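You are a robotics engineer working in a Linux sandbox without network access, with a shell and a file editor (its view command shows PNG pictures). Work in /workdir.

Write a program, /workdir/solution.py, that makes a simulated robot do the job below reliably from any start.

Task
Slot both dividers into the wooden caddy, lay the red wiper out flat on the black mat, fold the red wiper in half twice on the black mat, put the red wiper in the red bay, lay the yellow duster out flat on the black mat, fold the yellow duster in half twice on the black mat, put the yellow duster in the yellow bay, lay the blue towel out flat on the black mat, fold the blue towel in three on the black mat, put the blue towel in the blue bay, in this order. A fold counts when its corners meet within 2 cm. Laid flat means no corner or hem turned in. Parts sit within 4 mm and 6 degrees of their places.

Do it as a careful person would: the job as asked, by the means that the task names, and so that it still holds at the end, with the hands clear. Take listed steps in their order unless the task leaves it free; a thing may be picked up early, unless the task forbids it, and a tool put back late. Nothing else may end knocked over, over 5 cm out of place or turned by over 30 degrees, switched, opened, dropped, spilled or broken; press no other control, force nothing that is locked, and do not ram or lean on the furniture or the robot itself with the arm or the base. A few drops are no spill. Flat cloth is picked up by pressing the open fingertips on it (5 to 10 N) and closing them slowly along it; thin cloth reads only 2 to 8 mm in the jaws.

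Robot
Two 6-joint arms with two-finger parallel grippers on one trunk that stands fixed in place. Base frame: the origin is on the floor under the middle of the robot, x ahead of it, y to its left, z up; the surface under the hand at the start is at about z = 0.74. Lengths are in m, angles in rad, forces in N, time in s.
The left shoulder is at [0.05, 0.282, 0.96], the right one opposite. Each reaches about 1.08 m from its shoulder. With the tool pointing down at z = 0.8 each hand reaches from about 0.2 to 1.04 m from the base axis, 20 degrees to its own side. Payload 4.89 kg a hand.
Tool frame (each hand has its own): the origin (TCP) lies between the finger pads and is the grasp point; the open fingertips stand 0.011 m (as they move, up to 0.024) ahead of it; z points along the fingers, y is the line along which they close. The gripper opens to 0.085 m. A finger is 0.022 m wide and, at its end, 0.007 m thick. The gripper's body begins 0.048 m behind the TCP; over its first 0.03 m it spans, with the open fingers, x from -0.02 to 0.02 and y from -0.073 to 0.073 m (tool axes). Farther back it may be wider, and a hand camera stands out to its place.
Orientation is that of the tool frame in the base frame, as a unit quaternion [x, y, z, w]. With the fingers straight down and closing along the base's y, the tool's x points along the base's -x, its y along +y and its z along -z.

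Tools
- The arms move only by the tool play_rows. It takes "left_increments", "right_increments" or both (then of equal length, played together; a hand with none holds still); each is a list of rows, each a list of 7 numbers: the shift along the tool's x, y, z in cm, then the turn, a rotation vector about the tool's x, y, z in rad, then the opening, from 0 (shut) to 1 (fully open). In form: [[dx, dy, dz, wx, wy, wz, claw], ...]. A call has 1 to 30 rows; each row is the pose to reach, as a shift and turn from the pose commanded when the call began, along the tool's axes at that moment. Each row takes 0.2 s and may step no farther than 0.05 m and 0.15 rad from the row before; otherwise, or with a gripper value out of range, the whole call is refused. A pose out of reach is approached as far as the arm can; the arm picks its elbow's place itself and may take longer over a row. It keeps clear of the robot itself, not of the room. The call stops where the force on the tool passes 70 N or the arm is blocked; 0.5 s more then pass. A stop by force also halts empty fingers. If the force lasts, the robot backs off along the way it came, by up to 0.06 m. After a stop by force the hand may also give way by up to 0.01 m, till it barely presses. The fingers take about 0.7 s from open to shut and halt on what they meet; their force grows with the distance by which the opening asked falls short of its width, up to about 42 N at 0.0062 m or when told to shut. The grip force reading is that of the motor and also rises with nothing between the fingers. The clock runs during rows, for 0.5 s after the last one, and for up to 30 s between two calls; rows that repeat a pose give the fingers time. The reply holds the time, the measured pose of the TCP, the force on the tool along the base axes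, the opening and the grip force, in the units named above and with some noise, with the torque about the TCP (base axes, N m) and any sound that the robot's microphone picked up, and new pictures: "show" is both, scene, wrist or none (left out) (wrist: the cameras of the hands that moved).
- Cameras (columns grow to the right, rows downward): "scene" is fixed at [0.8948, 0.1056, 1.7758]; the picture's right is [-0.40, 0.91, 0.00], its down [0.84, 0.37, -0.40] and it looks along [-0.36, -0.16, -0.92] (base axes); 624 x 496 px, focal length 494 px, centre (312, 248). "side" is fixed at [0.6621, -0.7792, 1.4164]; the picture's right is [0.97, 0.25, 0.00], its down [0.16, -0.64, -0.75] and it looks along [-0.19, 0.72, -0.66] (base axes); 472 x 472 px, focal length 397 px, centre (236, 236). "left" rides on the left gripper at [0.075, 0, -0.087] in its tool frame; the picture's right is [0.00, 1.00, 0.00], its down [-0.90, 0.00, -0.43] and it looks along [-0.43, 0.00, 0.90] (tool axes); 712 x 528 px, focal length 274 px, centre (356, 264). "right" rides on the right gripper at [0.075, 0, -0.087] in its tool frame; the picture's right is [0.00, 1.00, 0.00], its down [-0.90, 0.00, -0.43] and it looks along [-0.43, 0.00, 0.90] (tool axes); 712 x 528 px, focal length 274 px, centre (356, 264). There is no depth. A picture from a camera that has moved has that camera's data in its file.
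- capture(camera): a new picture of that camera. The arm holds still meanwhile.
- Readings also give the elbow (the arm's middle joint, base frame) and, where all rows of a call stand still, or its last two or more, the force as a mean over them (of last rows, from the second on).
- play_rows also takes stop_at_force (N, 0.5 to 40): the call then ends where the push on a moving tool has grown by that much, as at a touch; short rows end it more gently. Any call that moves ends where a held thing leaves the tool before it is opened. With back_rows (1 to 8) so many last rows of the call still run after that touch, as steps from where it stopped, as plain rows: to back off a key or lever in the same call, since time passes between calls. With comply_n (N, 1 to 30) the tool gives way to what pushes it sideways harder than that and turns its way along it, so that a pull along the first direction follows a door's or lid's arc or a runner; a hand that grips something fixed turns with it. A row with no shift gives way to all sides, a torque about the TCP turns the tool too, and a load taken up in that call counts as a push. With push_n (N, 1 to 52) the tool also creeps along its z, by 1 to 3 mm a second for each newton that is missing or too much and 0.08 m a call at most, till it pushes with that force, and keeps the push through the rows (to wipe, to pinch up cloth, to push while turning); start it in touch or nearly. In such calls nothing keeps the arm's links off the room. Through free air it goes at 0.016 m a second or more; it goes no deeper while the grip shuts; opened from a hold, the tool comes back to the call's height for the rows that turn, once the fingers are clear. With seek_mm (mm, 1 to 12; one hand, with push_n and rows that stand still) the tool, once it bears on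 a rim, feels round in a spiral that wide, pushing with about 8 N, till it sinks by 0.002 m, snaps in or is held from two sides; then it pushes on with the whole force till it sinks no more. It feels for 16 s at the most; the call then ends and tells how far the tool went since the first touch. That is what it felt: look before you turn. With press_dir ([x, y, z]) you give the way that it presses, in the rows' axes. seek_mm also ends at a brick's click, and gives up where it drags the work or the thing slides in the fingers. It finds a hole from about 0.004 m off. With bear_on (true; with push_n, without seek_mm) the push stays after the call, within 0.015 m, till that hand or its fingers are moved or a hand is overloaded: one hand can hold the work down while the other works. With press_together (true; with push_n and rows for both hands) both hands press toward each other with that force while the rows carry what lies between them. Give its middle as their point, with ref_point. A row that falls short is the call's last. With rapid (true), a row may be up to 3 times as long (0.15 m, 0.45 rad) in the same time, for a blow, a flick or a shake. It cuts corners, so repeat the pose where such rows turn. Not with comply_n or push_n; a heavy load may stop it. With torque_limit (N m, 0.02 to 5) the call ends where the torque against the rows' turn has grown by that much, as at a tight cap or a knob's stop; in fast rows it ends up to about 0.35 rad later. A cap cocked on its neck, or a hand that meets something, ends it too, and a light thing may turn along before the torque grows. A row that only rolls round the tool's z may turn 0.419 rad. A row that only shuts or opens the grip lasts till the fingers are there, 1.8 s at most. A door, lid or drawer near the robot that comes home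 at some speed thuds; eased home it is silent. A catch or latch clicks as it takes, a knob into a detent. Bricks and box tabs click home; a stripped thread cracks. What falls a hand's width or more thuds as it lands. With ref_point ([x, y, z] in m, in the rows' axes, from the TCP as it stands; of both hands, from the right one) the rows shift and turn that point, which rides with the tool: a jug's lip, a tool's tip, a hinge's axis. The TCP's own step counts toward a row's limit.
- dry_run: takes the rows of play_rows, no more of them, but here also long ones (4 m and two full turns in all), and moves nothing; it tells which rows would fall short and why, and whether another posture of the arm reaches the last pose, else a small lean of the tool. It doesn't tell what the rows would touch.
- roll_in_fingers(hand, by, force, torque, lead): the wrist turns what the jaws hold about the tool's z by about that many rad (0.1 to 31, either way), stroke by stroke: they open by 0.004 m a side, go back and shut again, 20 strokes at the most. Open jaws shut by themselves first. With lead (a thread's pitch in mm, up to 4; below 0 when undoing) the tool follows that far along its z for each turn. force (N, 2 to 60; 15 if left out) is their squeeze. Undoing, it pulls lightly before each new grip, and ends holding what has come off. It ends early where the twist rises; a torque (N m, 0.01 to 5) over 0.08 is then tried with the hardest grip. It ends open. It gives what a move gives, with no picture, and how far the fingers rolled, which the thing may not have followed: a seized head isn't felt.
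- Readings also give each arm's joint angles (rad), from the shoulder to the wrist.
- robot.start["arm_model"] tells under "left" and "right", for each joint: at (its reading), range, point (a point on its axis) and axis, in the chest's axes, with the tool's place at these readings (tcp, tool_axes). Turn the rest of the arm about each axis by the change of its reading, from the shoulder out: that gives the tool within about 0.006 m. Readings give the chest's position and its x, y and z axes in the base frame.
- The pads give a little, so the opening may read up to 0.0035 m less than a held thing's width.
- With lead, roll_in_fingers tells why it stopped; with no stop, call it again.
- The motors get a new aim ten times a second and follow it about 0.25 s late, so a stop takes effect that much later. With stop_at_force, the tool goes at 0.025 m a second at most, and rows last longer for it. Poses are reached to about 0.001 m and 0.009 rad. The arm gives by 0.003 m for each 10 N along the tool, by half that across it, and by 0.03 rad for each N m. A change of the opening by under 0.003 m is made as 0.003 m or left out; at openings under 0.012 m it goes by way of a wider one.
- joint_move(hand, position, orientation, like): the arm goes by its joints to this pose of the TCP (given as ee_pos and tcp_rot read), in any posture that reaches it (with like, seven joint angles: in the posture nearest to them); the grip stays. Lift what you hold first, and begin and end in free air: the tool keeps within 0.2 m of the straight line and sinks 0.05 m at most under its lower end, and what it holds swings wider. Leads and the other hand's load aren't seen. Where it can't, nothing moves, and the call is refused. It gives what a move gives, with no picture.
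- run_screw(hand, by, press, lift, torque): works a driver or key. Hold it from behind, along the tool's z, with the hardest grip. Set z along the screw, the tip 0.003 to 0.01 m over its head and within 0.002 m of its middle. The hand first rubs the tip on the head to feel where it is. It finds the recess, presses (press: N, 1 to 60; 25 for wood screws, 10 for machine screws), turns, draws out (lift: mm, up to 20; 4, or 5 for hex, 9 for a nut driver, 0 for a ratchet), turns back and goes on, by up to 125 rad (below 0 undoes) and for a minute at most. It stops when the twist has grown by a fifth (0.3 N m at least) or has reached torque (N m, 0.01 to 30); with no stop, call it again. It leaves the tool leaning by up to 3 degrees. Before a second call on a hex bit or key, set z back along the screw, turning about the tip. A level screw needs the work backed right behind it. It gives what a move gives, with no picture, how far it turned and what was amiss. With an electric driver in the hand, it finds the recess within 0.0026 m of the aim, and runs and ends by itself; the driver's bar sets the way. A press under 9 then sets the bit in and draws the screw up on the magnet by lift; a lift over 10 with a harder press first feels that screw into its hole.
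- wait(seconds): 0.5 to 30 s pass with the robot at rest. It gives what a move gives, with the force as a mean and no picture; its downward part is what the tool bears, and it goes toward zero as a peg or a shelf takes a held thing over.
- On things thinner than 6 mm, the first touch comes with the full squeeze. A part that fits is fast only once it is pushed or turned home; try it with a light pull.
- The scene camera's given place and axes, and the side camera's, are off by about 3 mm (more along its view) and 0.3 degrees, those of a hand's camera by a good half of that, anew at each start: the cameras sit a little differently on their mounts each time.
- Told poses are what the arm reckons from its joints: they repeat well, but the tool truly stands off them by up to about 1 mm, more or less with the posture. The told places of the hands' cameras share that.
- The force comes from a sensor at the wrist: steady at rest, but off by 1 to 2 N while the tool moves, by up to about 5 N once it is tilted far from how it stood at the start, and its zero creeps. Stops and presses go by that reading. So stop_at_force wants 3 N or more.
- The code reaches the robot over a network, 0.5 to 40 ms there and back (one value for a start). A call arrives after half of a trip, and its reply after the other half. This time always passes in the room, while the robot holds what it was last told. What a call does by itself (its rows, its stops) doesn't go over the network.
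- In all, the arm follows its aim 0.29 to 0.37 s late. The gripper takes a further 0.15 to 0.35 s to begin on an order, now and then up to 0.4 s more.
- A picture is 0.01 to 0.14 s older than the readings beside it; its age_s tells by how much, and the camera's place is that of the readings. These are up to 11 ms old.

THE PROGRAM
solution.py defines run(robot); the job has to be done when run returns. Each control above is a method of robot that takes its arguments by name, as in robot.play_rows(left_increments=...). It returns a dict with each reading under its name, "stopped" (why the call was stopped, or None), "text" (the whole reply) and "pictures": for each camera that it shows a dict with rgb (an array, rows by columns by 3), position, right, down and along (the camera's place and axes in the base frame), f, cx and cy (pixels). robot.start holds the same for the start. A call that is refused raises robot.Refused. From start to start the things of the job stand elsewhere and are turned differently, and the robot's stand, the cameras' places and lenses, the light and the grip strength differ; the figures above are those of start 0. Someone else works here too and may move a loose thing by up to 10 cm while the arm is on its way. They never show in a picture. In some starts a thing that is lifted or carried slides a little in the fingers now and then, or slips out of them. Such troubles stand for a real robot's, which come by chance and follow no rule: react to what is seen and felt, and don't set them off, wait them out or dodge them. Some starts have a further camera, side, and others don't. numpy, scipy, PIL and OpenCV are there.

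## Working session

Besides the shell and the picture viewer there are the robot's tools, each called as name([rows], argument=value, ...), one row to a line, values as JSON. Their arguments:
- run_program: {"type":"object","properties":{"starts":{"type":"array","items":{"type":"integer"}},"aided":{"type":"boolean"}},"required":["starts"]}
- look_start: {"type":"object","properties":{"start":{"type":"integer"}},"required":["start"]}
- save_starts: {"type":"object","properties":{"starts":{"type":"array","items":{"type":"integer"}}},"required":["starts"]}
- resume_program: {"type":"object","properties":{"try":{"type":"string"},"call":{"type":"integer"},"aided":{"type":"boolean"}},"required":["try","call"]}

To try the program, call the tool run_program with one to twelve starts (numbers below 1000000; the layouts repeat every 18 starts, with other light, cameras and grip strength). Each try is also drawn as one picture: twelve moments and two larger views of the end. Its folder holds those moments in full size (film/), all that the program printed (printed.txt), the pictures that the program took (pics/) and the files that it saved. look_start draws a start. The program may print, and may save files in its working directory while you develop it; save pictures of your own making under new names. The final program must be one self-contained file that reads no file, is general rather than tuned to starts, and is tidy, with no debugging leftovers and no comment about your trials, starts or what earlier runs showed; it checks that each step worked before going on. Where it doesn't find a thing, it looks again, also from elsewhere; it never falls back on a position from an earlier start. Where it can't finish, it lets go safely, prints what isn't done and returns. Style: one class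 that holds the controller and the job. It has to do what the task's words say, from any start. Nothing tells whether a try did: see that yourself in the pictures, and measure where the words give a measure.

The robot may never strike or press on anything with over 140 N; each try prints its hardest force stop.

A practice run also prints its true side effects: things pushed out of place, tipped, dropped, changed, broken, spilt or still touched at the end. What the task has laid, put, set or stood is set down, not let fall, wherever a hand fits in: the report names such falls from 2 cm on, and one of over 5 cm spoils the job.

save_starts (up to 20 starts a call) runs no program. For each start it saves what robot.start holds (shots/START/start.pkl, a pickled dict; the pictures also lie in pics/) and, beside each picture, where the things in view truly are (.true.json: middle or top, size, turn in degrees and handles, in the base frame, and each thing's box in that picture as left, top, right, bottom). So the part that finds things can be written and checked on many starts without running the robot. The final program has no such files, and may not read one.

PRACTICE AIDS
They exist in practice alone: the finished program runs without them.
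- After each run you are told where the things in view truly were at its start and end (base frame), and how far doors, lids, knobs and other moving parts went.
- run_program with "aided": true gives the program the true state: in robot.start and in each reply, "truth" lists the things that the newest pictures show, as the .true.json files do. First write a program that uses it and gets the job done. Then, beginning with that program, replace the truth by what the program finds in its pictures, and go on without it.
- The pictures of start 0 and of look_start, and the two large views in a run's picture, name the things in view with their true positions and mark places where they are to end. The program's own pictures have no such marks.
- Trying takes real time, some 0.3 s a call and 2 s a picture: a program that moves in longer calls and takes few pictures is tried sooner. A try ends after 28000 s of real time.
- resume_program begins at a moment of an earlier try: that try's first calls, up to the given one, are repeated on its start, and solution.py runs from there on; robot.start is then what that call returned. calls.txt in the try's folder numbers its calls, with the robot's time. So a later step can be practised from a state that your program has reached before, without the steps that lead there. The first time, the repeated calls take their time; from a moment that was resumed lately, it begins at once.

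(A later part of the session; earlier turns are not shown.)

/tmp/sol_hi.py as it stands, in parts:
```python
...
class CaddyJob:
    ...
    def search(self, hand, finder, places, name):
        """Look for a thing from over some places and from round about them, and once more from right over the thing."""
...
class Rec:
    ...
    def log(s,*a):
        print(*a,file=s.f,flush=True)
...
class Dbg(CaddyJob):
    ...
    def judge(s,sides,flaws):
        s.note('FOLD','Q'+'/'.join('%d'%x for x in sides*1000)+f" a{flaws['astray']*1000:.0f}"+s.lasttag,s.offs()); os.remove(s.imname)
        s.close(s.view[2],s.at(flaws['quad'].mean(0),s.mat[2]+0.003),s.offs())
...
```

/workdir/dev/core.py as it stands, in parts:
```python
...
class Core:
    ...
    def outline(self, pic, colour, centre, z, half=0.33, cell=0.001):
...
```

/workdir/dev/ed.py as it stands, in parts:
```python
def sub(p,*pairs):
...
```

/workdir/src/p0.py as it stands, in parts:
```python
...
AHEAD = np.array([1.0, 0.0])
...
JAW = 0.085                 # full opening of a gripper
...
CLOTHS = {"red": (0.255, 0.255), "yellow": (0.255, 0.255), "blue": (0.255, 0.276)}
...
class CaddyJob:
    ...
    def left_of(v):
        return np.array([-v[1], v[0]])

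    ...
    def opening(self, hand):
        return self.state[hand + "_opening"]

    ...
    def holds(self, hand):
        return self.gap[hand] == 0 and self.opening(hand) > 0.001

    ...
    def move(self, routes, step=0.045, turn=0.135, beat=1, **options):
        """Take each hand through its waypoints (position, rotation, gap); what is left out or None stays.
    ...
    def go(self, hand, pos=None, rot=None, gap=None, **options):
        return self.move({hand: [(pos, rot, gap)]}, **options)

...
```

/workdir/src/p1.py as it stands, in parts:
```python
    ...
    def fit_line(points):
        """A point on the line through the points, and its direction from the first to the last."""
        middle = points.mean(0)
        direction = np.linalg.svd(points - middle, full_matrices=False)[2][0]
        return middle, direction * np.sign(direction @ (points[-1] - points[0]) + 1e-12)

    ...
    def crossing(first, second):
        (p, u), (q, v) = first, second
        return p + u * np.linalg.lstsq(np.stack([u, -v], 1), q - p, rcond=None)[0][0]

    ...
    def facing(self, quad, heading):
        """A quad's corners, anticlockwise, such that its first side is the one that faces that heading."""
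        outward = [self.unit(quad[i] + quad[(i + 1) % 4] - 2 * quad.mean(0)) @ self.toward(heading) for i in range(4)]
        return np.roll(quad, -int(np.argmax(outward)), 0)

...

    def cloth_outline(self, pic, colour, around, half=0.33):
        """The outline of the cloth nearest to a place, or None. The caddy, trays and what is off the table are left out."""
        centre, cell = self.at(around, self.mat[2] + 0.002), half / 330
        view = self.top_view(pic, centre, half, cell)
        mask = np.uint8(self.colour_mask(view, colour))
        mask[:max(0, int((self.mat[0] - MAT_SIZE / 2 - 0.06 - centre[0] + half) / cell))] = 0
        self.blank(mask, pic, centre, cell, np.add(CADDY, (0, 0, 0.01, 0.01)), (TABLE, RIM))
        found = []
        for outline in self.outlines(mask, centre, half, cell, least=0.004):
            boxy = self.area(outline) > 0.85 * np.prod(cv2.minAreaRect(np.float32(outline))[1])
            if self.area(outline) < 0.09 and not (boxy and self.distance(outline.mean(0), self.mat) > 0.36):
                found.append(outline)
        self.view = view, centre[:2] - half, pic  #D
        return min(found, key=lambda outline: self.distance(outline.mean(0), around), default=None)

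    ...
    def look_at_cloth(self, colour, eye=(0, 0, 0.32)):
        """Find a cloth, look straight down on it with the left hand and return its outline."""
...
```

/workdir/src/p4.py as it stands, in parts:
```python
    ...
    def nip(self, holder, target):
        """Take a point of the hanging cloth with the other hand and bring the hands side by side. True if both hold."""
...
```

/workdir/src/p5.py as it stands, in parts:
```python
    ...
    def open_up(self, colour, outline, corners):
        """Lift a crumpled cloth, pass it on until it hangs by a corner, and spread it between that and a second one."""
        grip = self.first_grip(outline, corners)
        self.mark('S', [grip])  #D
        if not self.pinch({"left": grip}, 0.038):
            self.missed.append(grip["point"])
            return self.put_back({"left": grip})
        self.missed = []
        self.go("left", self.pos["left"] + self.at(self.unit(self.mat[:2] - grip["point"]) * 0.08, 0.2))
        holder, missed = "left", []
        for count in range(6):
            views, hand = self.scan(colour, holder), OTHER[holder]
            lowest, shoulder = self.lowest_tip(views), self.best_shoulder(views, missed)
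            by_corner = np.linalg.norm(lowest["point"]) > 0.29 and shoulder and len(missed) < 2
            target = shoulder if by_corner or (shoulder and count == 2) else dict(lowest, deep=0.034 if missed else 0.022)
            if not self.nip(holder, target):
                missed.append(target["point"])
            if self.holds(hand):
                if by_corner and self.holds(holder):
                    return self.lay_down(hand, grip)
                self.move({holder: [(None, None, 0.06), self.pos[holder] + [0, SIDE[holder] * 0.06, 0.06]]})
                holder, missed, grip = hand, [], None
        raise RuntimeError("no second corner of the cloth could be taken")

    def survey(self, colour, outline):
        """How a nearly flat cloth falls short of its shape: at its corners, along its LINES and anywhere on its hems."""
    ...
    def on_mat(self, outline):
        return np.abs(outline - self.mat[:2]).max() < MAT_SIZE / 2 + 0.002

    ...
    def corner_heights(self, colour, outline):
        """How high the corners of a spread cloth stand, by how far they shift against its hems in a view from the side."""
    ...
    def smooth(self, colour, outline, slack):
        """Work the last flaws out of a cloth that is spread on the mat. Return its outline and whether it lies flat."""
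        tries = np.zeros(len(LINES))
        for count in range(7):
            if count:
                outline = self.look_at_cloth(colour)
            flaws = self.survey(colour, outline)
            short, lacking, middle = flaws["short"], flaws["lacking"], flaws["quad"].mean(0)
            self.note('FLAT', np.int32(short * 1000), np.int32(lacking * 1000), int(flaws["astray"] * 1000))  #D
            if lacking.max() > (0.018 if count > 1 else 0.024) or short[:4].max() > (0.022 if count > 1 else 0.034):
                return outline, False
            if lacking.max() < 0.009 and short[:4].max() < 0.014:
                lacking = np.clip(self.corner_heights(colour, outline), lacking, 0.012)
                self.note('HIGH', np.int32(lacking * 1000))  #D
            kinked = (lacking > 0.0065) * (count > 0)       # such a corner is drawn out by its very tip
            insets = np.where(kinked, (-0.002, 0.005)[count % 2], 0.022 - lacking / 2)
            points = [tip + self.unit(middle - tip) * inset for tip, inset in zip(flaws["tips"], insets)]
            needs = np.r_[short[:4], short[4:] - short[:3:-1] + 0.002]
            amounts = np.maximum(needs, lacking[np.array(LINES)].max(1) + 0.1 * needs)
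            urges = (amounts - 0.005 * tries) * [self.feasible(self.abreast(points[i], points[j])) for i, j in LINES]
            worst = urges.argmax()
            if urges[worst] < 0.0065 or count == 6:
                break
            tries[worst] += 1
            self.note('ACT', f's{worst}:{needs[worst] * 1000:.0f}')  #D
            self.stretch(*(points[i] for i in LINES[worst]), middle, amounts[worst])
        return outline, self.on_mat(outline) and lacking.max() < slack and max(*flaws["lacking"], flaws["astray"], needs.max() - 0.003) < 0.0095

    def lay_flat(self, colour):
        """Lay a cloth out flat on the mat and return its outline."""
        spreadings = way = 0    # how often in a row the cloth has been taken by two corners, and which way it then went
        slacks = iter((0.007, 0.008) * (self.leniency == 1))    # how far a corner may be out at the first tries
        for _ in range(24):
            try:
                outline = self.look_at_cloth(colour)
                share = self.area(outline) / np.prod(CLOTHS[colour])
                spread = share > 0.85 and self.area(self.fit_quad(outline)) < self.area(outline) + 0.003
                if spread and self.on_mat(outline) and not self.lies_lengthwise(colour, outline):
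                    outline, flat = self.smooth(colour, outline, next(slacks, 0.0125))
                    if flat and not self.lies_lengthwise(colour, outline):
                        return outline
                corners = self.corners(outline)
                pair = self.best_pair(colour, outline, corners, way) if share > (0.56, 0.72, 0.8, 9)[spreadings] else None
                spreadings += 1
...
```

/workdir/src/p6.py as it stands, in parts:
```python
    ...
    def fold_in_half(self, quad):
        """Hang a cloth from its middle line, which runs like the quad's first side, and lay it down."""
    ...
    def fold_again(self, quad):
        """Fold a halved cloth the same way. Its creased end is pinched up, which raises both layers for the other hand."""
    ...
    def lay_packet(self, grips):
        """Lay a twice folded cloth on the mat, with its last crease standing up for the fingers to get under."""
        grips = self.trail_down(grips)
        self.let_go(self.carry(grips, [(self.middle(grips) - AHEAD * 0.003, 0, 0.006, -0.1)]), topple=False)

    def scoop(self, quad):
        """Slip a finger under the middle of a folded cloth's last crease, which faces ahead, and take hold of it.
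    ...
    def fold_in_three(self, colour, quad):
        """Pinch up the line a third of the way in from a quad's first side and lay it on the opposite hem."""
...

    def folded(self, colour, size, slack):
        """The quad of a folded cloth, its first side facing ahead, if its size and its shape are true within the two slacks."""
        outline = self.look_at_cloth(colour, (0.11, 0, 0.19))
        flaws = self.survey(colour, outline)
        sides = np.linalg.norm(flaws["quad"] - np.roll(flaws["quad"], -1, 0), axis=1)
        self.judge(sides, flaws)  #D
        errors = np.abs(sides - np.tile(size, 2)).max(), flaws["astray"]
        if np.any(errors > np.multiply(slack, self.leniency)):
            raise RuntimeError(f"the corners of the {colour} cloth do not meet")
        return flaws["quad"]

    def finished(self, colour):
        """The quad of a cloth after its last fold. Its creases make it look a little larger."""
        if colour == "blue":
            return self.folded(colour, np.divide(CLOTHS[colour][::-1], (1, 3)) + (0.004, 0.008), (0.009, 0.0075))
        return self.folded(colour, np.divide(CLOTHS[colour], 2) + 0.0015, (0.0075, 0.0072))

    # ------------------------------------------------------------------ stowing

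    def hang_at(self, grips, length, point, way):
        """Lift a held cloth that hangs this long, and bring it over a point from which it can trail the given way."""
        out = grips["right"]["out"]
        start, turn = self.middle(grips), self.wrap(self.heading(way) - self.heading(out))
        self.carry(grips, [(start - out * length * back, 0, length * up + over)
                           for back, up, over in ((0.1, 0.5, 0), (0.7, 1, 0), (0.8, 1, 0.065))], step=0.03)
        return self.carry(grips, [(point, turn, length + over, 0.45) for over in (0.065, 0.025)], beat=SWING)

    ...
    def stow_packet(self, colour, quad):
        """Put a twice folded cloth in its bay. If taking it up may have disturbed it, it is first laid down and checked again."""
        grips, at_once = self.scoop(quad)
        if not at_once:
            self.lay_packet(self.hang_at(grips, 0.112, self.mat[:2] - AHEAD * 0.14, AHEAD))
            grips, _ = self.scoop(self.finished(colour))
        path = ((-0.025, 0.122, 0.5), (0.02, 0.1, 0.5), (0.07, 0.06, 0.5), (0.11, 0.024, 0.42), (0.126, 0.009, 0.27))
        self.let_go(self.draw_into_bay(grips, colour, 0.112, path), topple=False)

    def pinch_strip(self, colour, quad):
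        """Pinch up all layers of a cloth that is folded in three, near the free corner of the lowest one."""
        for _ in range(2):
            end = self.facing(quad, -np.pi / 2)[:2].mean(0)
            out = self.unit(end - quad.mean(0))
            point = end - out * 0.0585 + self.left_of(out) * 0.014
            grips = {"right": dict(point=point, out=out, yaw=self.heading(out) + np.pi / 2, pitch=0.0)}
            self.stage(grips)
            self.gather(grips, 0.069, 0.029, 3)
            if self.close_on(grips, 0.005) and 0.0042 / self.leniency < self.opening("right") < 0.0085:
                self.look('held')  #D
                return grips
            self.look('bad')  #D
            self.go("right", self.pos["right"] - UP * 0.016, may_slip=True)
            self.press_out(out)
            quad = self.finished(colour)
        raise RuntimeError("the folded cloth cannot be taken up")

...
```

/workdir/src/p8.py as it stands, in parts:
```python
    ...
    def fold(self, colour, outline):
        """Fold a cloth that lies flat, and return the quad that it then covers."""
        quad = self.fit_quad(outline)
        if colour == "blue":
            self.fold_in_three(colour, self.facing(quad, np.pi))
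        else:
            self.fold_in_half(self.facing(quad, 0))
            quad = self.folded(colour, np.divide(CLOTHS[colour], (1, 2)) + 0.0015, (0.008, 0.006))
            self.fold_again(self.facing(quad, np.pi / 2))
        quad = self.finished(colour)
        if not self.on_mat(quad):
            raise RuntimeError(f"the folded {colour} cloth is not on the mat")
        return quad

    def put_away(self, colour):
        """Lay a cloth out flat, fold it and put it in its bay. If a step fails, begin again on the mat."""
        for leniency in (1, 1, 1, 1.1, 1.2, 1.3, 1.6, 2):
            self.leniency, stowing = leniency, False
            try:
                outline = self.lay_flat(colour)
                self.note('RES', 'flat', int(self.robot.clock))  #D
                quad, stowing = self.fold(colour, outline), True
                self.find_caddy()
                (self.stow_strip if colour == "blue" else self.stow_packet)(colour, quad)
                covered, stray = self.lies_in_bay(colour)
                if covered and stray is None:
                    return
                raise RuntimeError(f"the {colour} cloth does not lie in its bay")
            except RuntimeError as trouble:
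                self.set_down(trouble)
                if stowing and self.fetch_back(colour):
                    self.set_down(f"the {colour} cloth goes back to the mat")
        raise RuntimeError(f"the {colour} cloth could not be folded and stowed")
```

View /workdir/dev/m.png

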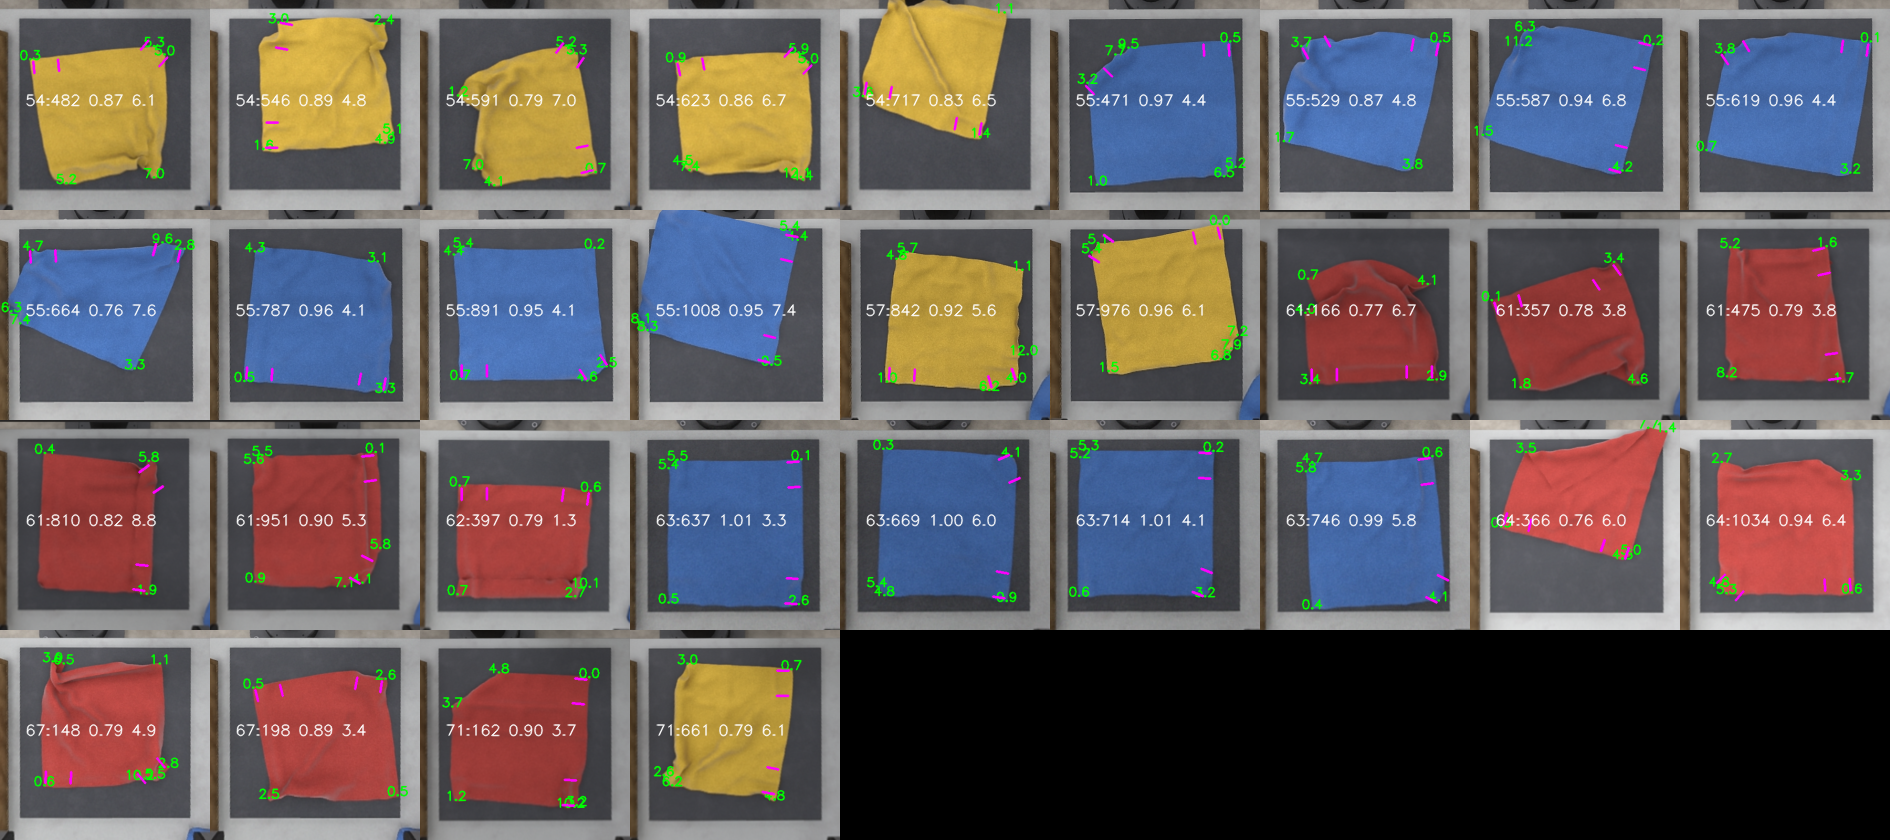

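```bash
cd /workdir; grep -n "self.corners\|HEM_INSET =\|PINCH =" src/p*.py; python3 - <<'EOF'
import glob,re,numpy as np
for d in sorted(glob.glob('runs/136_*')):
    st=None; ns=0
    for l in open(d+'/log.txt'):
        if '* truth' in l: T=np.array(eval(l[l.index('[['):]))
        if '* FLAT' in l: st=l[9:].strip().replace(', ',',')
        if '* HIGH' in l: st+=' H'+l[9:].strip().replace(', ',',')
        if '* ACT s' in l: ns+=1
        if st and (re.search(r'ACT [PS]$',l) or 'RES flat' in l):
            z=int((T[:,2].max()-.745)*1000)
            if 'RES' not in l or z>4: print(d[-2:],'ok ' if 'RES' in l else 'REJ',ns,st,'z',z)
            st=None; ns=0
EOF
```

```text
src/p0.py:22:PINCH = 0.04                # opening with which flat cloth is pinched up
src/p0.py:24:HEM_INSET = 0.016           # a finger this far in from a hem stands fully on the cloth
src/p4.py:77:            for corner in self.corners(view["outline"]):
src/p5.py:200:                corners = self.corners(outline)
54 REJ 3 [5,4,6,5,14,1] [4,2,2,1] 2 H[4,2,2,1] z 0
54 REJ 0 [52,44,2,24,46,42] [18,4,19,4] 22 z 0
54 REJ 0 [18,31,31,41,30,56] [2,11,13,30] 23 z 5
54 REJ 0 [18,12,10,45,40,22] [16,10,10,8] 18 z 6
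54 REJ 0 [27,37,18,49,54,38] [11,11,16,7] 16 z 6
54 REJ 0 [50,17,7,14,37,27] [8,2,9,4] 10 z 16
54 REJ 6 [14,9,10,12,22,10] [10,3,0,4] 7 z 6
54 REJ 6 [7,10,11,12,11,18] [5,2,3,11] 9 z 6
54 REJ 2 [16,12,13,16,29,12] [18,3,10,5] 11 z 5
55 REJ 0 [6,5,16,43,8,44] [3,3,7,27] 20 z 4
55 REJ 0 [12,14,24,38,5,60] [6,12,10,36] 27 z 1
55 REJ 0 [30,5,32,61,28,66] [21,10,13,18] 17 z 1
55 REJ 0 [4,1,18,52,4,53] [7,8,12,24] 19 z 4
55 REJ 0 [5,20,39,7,39,13] [3,8,22,11] 17 z 3
55 REJ 2 [12,20,14,15,21,22] [1,19,2,10] 12 z 0
56 REJ 0 [11,13,33,30,12,52] [5,5,7,35] 25 z 0
56 REJ 0 [14,37,26,15,54,13] [2,8,34,7] 24 z 0
56 REJ 0 [36,24,7,10,12,44] [6,37,5,1] 25 z 0
56 ok  5 [4,1,0,4,2,5] [2,2,1,2] 2 H[2,2,1,5] z 9
56 REJ 6 [6,6,6,5,4,12] [3,0,4,0] 3 H[3,1,12,0] z 11
56 REJ 6 [3,4,5,4,7,4] [2,3,0,2] 3 H[2,3,12,2] z 12
56 REJ 3 [14,10,6,2,13,10] [3,4,2,3] 4 z 12
56 REJ 0 [21,17,35,5,36,20] [5,15,14,0] 21 z 7
56 ok  4 [2,1,5,7,6,5] [3,2,3,0] 3 H[3,8,3,0] z 10
57 REJ 2 [10,8,15,16,17,18] [1,2,2,20] 13 z 1
57 REJ 4 [4,11,8,7,14,8] [2,2,9,0] 6 z 3
57 REJ 0 [7,17,55,12,32,35] [10,14,1,5] 8 z 2
57 REJ 3 [5,12,10,5,9,14] [4,0,2,2] 8 H[4,1,7,2] z 11
57 REJ 0 [13,34,11,42,39,31] [6,4,2,9] 6 z 27
57 ok  6 [3,0,1,4,3,3] [3,2,1,2] 3 H[3,4,7,2] z 7
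57 REJ 0 [13,35,23,18,27,36] [6,13,6,15] 10 z 3
61 REJ 0 [5,5,52,38,40,34] [7,12,2,8] 8 z 2
61 REJ 0 [23,46,9,24,35,37] [15,6,1,7] 18 z 15
61 ok  3 [5,3,3,10,7,9] [5,0,0,2] 4 H[5,0,5,2] z 9
61 REJ 0 [15,38,38,14,53,24] [4,14,29,5] 21 z 3
61 REJ 0 [42,22,25,24,25,55] [9,23,8,10] 17 z 3
62 REJ 6 [14,11,4,5,15,9] [0,8,0,2] 5 z 12
62 REJ 5 [11,13,6,1,9,13] [1,8,2,1] 5 H[4,8,2,8] z 7
62 REJ 4 [8,4,4,11,12,8] [9,1,1,0] 6 z 2
62 REJ 5 [5,7,8,9,11,10] [1,0,1,11] 7 z 3
63 ok  5 [4,1,4,2,8,0] [2,3,2,0] 3 H[2,3,2,6] z 7
63 REJ 4 [7,4,3,5,10,3] [9,2,5,2] 6 z 6
63 REJ 4 [3,10,7,3,7,10] [5,0,9,0] 5 z 9
63 ok  5 [0,0,4,2,4,0] [3,1,1,3] 2 H[7,2,1,3] z 7
64 REJ 0 [51,5,6,9,43,10] [6,8,6,5] 11 z 4
64 REJ 3 [7,2,5,9,7,10] [8,2,1,2] 5 H[8,2,1,2] z 7
64 ok  4 [3,3,10,6,5,10] [2,1,3,8] 5 H[2,1,3,8] z 7
64 ok  1 [5,6,3,4,5,9] [3,5,3,0] 3 H[3,5,3,4] z 6
64 REJ 0 [4,2,11,37,15,25] [4,6,7,0] 24 z 3
64 REJ 0 [8,38,11,24,43,14] [3,3,31,3] 22 z 0
64 REJ 0 [13,30,24,25,49,18] [8,5,34,3] 22 z 0
66 REJ 4 [2,8,16,0,8,10] [0,2,1,1] 3 z 14
66 REJ 6 [18,1,2,6,8,13] [0,1,0,6] 4 z 8
66 ok  3 [2,1,2,2,5,0] [2,3,1,2] 2 H[2,3,1,2] z 7
67 REJ 0 [7,26,10,52,53,16] [7,13,21,7] 17 z 1
67 REJ 0 [7,44,18,2,30,22] [5,5,5,10] 16 z 3
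67 ok  3 [6,4,4,4,6,6] [3,0,0,2] 2 H[3,5,0,2] z 8
67 REJ 0 [12,19,45,6,30,29] [7,9,4,4] 9 z 8
68 ok  4 [4,4,2,1,3,5] [4,3,3,0] 4 H[4,3,3,0] z 6
68 ok  1 [1,10,3,1,5,6] [1,3,5,4] 3 H[1,3,5,4] z 6
71 REJ 0 [20,12,31,54,19,67] [9,7,6,42] 31 z 1
71 REJ 1 [4,13,4,2,7,10] [3,5,4,2] 5 H[3,5,4,2] z 7
71 ok  3 [8,9,3,1,8,8] [1,6,3,2] 4 H[1,6,3,3] z 5
71 ok  4 [6,7,7,3,7,9] [1,2,4,4] 6 H[6,5,4,4] z 5
71 ok  1 [0,4,3,0,2,2] [3,2,4,1] 3 H[3,2,4,1] z 8
```

```bash
cd /workdir; cat src/p4.py; python3 - <<'EOF'
import glob,re,numpy as np
R=[]
for d in sorted(glob.glob('runs/136_*')):
    act=None
    for l in open(d+'/log.txt'):
        m=re.search(r'ACT (Sh\d+|P|S$|s\d|Lo)',l)
        if m: act=m.group(1)
        m=re.search(r'SEE (\w+) (.*) A\d+ (\d+)%',l)
        if m and act and act.startswith('Sh'):
            n=re.findall(r'n([\d.]+)',m.group(2)); R.append((int(m.group(3)),m.group(1)[0],act[2:],n[-1] if n else '')); act=None
print(' '.join('%d:%s%s/%s'%r for r in sorted(R)))
EOF
```

```text
    # ------------------------------------------------------------------ a cloth that hangs from one hand
    # Places on it are reckoned from the holding hand, in axes that turn with that hand.

    @staticmethod
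    def peg(holder, z=1.29):
        """Where a hand holds up a cloth for the other one."""
        return np.array([0.6, SIDE[holder] * 0.03, z])

    def level(self, hand):
        """Fingers nearly level and pointing at the hanging cloth, the camera under them."""
        return self.down(-SIDE[hand] * 1.05, -1.35)

    def side_view(self, colour, holder):
        """The hanging cloth as the other hand sees it, on the upright plane (across, up) through the holding hand."""
        pic, (top, rot) = self.picture(OTHER[holder]), self.measured(holder)
        across = self.at(self.left_of(self.unit((top - pic["position"])[:2])), 0)
        ticks = np.linspace(-0.21, 0.21, 421)
        view = self.sample(pic, top + ticks[:, None, None] * across + (ticks[None, :, None] - 0.21) * UP)
        mask = self.colour_mask(view, colour, 0.2)
        found = [outline for outline in self.outlines(mask, np.array([0, -0.21]), 0.21, least=0.001)
                 if np.abs(outline[outline[:, 1] > -0.16, 0]).min(initial=1) < 0.04]
        self.hung(view, pic, colour, top, across, found)  #D
        if not found:
            raise RuntimeError("the cloth slipped out of the hand")
        inside = cv2.fillPoly(np.zeros((421, 421), np.uint8), [np.int32((found[0] + [0.21, 0.42])[:, ::-1] * 1000 + 0.5)], 1)
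        back = self.spin(-self.yaw(rot))
        return dict(outline=found[0], outside=ndimage.distance_transform_edt(inside == 0) / 1000,
                    eye=back.apply(pic["position"] - top), across=back.apply(across),
                    name=self.imname,  #D
                    )

    def scan(self, colour, holder):
        """Turn the hanging cloth in front of the other hand's camera and return the views."""
        hand, top, views = OTHER[holder], self.peg(holder), []
        rot = self.level(hand)
        yaw = -SIDE[holder] * np.pi / 2
        self.move({holder: [(top, self.down(yaw))] * 2,
                   hand: [(self.at(top - rot.apply(UP * 0.195), 0.985), rot, JAW)]}, beat=SWING, **BRISK)
        top[2] = min(top[2], 0.945 - self.side_view(colour, holder)["outline"][:, 1].min())
        for index in range(1, 7):
            self.move({holder: [(top, self.down(yaw + SIDE[holder] * index * np.pi / 6))] * 2})
            views.append(self.side_view(colour, holder))
        self.views = views  #D
        return views

    @staticmethod
    def misfit(views, points):
        """How far points lie outside of the cloth's outlines, at the worst."""
        worst = 0
        for view in views:
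            rays = points - view["eye"]
            seen = view["eye"] - rays * (view["eye"][:2] @ view["eye"][:2] / (rays[:, :2] @ view["eye"][:2]))[:, None]
            cells = [1000 * (seen @ view["across"] + 0.21), 1000 * (seen[:, 2] + 0.42)]
            worst = np.maximum(worst, ndimage.map_coordinates(view["outside"], cells, order=1, mode="nearest"))
        return worst

    def locate(self, views, view, point):
        """The place in space of a point on the outline of one view."""
        seen = point[0] * view["across"] + point[1] * UP
        places = seen + np.linspace(-0.1, 0.1, 101)[:, None] * self.unit(seen - view["eye"])
        misfit = self.misfit(views, places)
        return places[misfit < misfit.min() + 0.001].mean(0)

    def lowest_tip(self, views):
        """The lowest point of the hanging cloth, with the level direction in which its tip is broadest."""
        tips = [view["outline"][view["outline"][:, 1].argmin()] for view in views]
        widths = [np.ptp(view["outline"][np.linalg.norm(view["outline"] - tip, axis=1) < 0.03, 0])
                  for view, tip in zip(views, tips)]
        point = np.median([self.locate(views, view, tip) for view, tip in zip(views, tips)], axis=0)
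        broadest = self.heading(sum(width * self.toward(2 * self.heading(view["across"])) for view, width in zip(views, widths))) / 2
        return dict(point=point, headings=(broadest, broadest + np.pi), up=0.013)

    def best_shoulder(self, views, missed):
        """The point on the hanging cloth's lower hem that stands out nearest to a side corner, or None."""
        found = []
        for view in views:
            for corner in self.corners(view["outline"]):
                outward = -self.unit(sum(corner["sides"]))
                point = self.locate(views, view, corner["point"])
                if abs(outward[0]) > 0.3 and outward[1] < 0.3 and 0.175 < np.linalg.norm(point) < 0.3:
                    out = view["across"] * np.sign(outward[0])
                    across = point + UP * 0.01 - out * 0.015 + np.linspace(-0.04, 0.04, 81)[:, None] * np.cross(UP, out)
                    bulk = np.sum(self.misfit(views, across) < 0.002) / 1000
                    cost = (max(np.linalg.norm(point), 0.215) + 0.5 * bulk + 0.0006 * max(corner["angle"], 80)
                            + 4 * self.misfit(views, point[None])[0]
                            + sum(0.05 for place in missed if np.linalg.norm(place - point) < 0.025))
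                    found.append(dict(point=point, headings=(self.heading(out),), up=0.01, deep=0.024, cost=cost,
                                      seen=(view["name"], corner["point"]),  #D
                                      ))
        return min(found, default=None, key=lambda one: one["cost"] - 0.01 * min(3, sum(
            np.linalg.norm(one["point"] - other["point"]) < 0.012 for other in found)))

    def nip(self, holder, target):
        """Take a point of the hanging cloth with the other hand and bring the hands side by side. True if both hold."""
        hand = OTHER[holder]
        rot = self.level(hand)
        ahead = self.at(self.toward(self.yaw(rot)), 0)
        top = self.peg(holder, min(self.peg(holder)[2], 0.96 - target["point"][2]))
        yaw = min((self.unwound(holder, top, self.yaw(rot) + np.pi - heading) for heading in target["headings"]),
                  key=lambda yaw: abs(yaw - self.easy_yaw(holder, top)))
        yaw = self.within_twist(holder, top, yaw)
        place = top + self.spin(yaw).apply(target["point"]) + UP * target["up"] + ahead * (target["deep"] - FINGERTIP)
        self.move({holder: [(top, self.down(yaw))], hand: [(place - ahead * 0.13, rot, 0.046)]}, beat=SWING, **BRISK)
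        self.move({hand: [place - ahead * 0.05]})
        self.aimed(hand, top + self.spin(yaw).apply(target["point"]), target)  #D
        self.move({hand: [place, place, (None, None, 0.0)]}, step=0.025)
        self.tag += f' n{self.opening(hand) * 1000:.1f}'  #D
        if not self.holds(hand):
            self.go(hand, place - ahead * 0.1, gap=0.04)
            return False
        line = top - place
        span = max(np.linalg.norm(line) - 0.03, 0.17)
        routes = {holder: [], hand: []}
        for f in (1 / 3, 2 / 3, 1):
            middle = (1 - f) * (place + line / 2) + f * np.array([0.6, 0, 1.1])
            half = self.unit((1 - f) * self.unit(line) + f * np.array([0, SIDE[holder], 0])) * span / 2
            turn = f * (SIDE[holder] * np.pi / 2 - self.yaw(rot))
            routes[holder].append((middle + half, self.down(self.within_twist(holder, middle + half, yaw + turn))))
            routes[hand].append((middle - half, self.down(self.yaw(rot) + turn, -1.35 * (1 - f ** 2))))
        self.move(routes)
        self.tauten(0.1)
        return all(self.holds(hand) for hand in HANDS)

31:b211/0.0 33:y234/2.9 33:y238/2.3 35:y218/1.5 37:b215/3.2 38:y219/2.4 38:y223/2.0 39:y207/2.9 42:r188/2.4 42:r198/3.2 42:r231/2.2 42:y218/2.3 43:b254/3.8 43:r180/2.4 44:r235/1.4 45:r198/2.9 45:r213/2.8 45:y224/2.0 46:r231/2.4 46:y232/2.3 47:b255/2.9 47:r217/2.9 47:r222/2.8 47:r245/4.3 49:r188/2.5 49:r235/2.4 49:y232/2.9 50:y218/2.0 51:b235/2.3 53:r217/2.3 55:y266/1.9 56:r236/2.9 58:r207/2.7 58:y227/6.8 61:r251/2.6 62:r240/6.8 64:r228/2.7 68:r212/2.0 68:y228/2.0 68:y242/1.7 69:r201/2.0 70:b216/9.3 70:r213/2.0 70:r219/2.0 70:r251/2.4 70:r298/1.5 72:b260/2.6 72:r210/1.6 72:r224/2.0 72:r224/2.3 72:r238/2.5 72:y247/2.0 77:r223/2.4 77:r228/2.4 78:b232/2.9 78:b248/2.4 78:b264/2.9 79:b207/1.9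 79:b225/1.7 79:r197/1.7 80:r195/2.0 80:r212/2.3 80:r233/2.4 80:y220/2.0 82:r195/1.4 82:r202/1.7 83:b219/2.3 83:r219/2.0 83:r240/2.5 84:r245/1.6 84:y203/1.5 84:y227/2.0 85:r185/1.4 85:r190/2.0 85:r215/1.5 85:r221/2.4 85:r272/2.1 85:y252/2.0 86:r194/2.4 87:r179/1.6 87:y208/2.0 87:y213/1.5 88:r230/2.3 88:y212/1.5 89:b237/2.0 89:r229/2.3 91:b256/2.6 91:r227/1.5 91:r237/2.0 91:r246/1.6 91:y201/1.6 91:y228/2.0 92:b262/2.9 92:r218/1.5 92:y221/1.6 94:r226/1.5 95:b233/1.6 95:b248/1.6 95:b249/1.9 95:b260/1.9 95:r218/1.4 95:y240/1.6 96:r203/1.4 96:y213/1.6 96:y218/1.5 96:y219/1.6 96:y220/1.6 96:y234/1.6 96:y235/1.7 97:b214/1.7 97:r240/1.5 97:y238/1.4 98:b225/2.0 98:b254/1.7 98:b255/1.6 98:r201/1.7 98:r231/1.5 99:r205/2.0 99:r226/1.6
```

```bash
cd /workdir; cp -r src /tmp/src_bak8; sed -n 1,60p src/p0.py; python3 - <<'EOF'
import sys; sys.path.insert(0,'dev')
from ed import sub
sub('p1.py','    def cloth_outline(','''    def mended(self, outline, corner):
        """A corner as its hems show it farther from its tip, if the tip is blunt and that leaves less doubt."""
        arms = [outline[(corner["index"] + way * np.arange(28, 85)) % len(outline)] for way in (1, -1)]
        lines = [self.fit_line(arm) for arm in arms]
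        gaps = np.linalg.norm(outline - self.crossing(*lines), axis=1)
        bent = max(np.abs((arm - point) @ self.left_of(side)).max() for arm, (point, side) in zip(arms, lines))
        doubt = 1.2 + 4 * abs(lines[0][1] @ lines[1][1]) + gaps.min() / 0.009 + bent / 0.005
        if doubt < corner["doubt"]:
            return dict(index=gaps.argmin(), point=outline[gaps.argmin()], sides=[side for _, side in lines], doubt=doubt)
        return corner

    def cloth_outline(''')
sub('p5.py','''        found = []
        for first, second in itertools.permutations([corner for corner in corners if corner["doubt"] < 6], 2):''','''        found, corners = [], [self.mended(outline, corner) for corner in corners]
        for first, second in itertools.permutations([corner for corner in corners if corner["doubt"] < 4.3], 2):''',
'self.corner_heights(colour, outline), lacking','self.corner_heights(colour, outline) - 0.0015, lacking',
'slacks = iter((0.007, 0.008) * (self.leniency == 1))    #','slacks = iter([0.0072] * 3 * (self.leniency == 1))      #',
'''        for _ in range(24):
            try:''','''        for _ in range(24):
            if self.reply["clock"] > TIME_LIMIT:
                break
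            try:''',
'if not self.nip(holder, target):','if not self.nip(holder, target, ONE_LAYER if by_corner and not missed and count < 4 else JAW):')
sub('p4.py','def nip(self, holder, target):','def nip(self, holder, target, thickest):',
'''        if not self.holds(hand):
            self.go(hand, place - ahead * 0.1, gap=0.04)''','''        if not self.holds(hand) or self.opening(hand) > thickest:
            self.move({hand: [(None, None, 0.04), place - ahead * 0.1]})''')
sub('p6.py',('    def folded(','    # ------------------------------------------------------------------ stowing'),'''    def folded(self, colour, parts, most=1.0):
        """Check a cloth that is folded into so many parts across and ahead.

        Return its quad, the first side facing ahead, and its error of size or shape as a multiple of what is allowed.
        """
        flaws, (bulge, slack) = self.survey(colour, self.look_at_cloth(colour, (0.11, 0, 0.19))), FOLDS[parts]
        sides = np.linalg.norm(flaws["quad"] - np.roll(flaws["quad"], -1, 0), axis=1)
        self.judge(sides, flaws)  #D
        size = np.divide(CLOTHS[colour][::-1], parts) + bulge
        error = np.divide((np.abs(sides - np.tile(size, 2)).max(), flaws["astray"]), slack).max() / self.leniency
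        if error > most:
            raise RuntimeError(f"the corners of the {colour} cloth do not meet")
        return flaws["quad"], error

    def even_out(self, colour, grips):
        """Hang a twice folded cloth up by its last crease and lay it down again, until its layers lie true."""
        for most in (2.4, 1.6, 1.0):
            self.lay_packet(self.hang_at(grips, 0.112, self.mat[:2] - AHEAD * 0.14, AHEAD))
            quad, error = self.folded(colour, (2, 2), most)
            if error <= 1:
                break
            grips, _ = self.scoop(quad)
        return quad

''','''            self.lay_packet(self.hang_at(grips, 0.112, self.mat[:2] - AHEAD * 0.14, AHEAD))
            grips, _ = self.scoop(self.finished(colour))''','''            grips, _ = self.scoop(self.even_out(colour, grips))''',
'quad = self.finished(colour)','quad, _ = self.folded(colour, (1, 3))')
sub('p8.py',('        if colour == "blue":\n            self.fold_in_three','        if not self.on_mat(quad)'),'''        if colour == "blue":
            self.fold_in_three(colour, self.facing(quad, np.pi))
            quad, _ = self.folded(colour, (1, 3))
        else:
            self.fold_in_half(self.facing(quad, 0))
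            quad, _ = self.folded(colour, (1, 2))
            self.fold_again(self.facing(quad, np.pi / 2))
            quad, _ = self.folded(colour, (2, 2), 3.3)
            quad = self.even_out(colour, self.scoop(quad)[0])
''','(1, 1, 1, 1.1, 1.2, 1.3, 1.6, 2)','(1, 1, 1, 1, 1.15, 1.3, 1.6, 2)')
EOF
grep -n "clock\|self.reply\|self.state\|self.last" src/p0.py
```

```text
"""Slot two dividers into a caddy, then lay out, fold and stow three cloths."""
import contextlib
import itertools
import re

import cv2
import numpy as np
from scipy import ndimage
from scipy.spatial.transform import Rotation

HANDS = ("left", "right")
SIDE = {"left": 1, "right": -1}
OTHER = {"left": "right", "right": "left"}
BRISK = dict(step=0.07, turn=0.3, rapid=True)   # pace for moves through free air
SWING = 5                   # rows that one swing of a hanging cloth lasts; moves of that length leave it still
UP = np.array([0.0, 0.0, 1.0])
AHEAD = np.array([1.0, 0.0])
TABLE = 0.74                # height of the work surface
JAW = 0.085                 # full opening of a gripper
FINGERTIP = 0.024           # nearly shut fingertips stand this far ahead of the TCP
MAT_SIZE, MAT_THICKNESS = 0.33, 0.004
PINCH = 0.04                # opening with which flat cloth is pinched up
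WEDGED = 0.0065             # shut jaws that read more than this have cloth wedged crosswise between them
HEM_INSET = 0.016           # a finger this far in from a hem stands fully on the cloth
NARROW = 0.013              # opening with which the fingertips press and wipe
CLOTHS = {"red": (0.255, 0.255), "yellow": (0.255, 0.255), "blue": (0.255, 0.276)}
LINES = ((0, 1), (1, 2), (2, 3), (3, 0), (0, 2), (1, 3))    # the hems and diagonals of a cloth, by their corners
COLOURS = {"red": (2, 15, 0.42), "yellow": (47, 11, 0.45), "blue": (216, 16, 0.3)}  # hue, its spread, least saturation

# The caddy in its own axes, x along its long sides. Boxes are (middle x, middle y, size x, size y).
CADDY = (0, 0, 0.394, 0.324)
PATCHES = {"red": (-0.095, 0.07, 0.158, 0.142), "yellow": (0.095, 0.07, 0.158, 0.142), "blue": (0, -0.085, 0.348, 0.11)}
SLOTS = {"long": (0, -0.016, 0.372, 0.006), "short": (0, 0.0695, 0.006, 0.163)}
FLOOR, POSTS, RIM = TABLE + 0.006, TABLE + 0.04, TABLE + 0.044
DIVIDER_HEIGHT, DIVIDER_TOP = 0.048, TABLE + 0.056      # the top of one that stands in the rest


class CaddyJob:
    """The controller and the job. A step that goes wrong raises RuntimeError and is tried again."""

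    def __init__(self, robot):
        self.robot = robot
        self.state = dict(robot.start)
        self.pos, self.rot, self.gap = {}, {}, {}   # what each hand was last told
        self.unsure = set()                         # hands whose aim the robot has changed by itself
        for hand in HANDS:
            self.pos[hand], self.rot[hand] = self.measured(hand)
            self.gap[hand] = min(JAW, self.opening(hand))
            self.gap[hand] *= self.gap[hand] > 0.012  #D
        self.mat = self.caddy = None
        self.casts = {}                             # each camera's colour cast
        self.mounts = {}                            # how far each hand's camera sits from its told place, in tool axes
        self.missed = []                            # places where a pinch has just come up empty
        self.leniency = 1                           # grows while a cloth has to be folded again and again

    # ------------------------------------------------------------------ geometry

    @staticmethod
    def unit(v):
        return np.asarray(v, float) / max(np.linalg.norm(v), 1e-9)
43:        self.state = dict(robot.start)
158:        return np.array(self.state[hand + "_ee_pos"]), Rotation.from_quat(self.state[hand + "_tcp_rot"])
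161:        return self.state[hand + "_opening"]
164:        return np.array(self.state[hand + "_wrist_force"])
180:            self.state.update(self.robot.play_rows(**rows, **options))
181:            stopped, short = self.state["stopped"] or "", False
```

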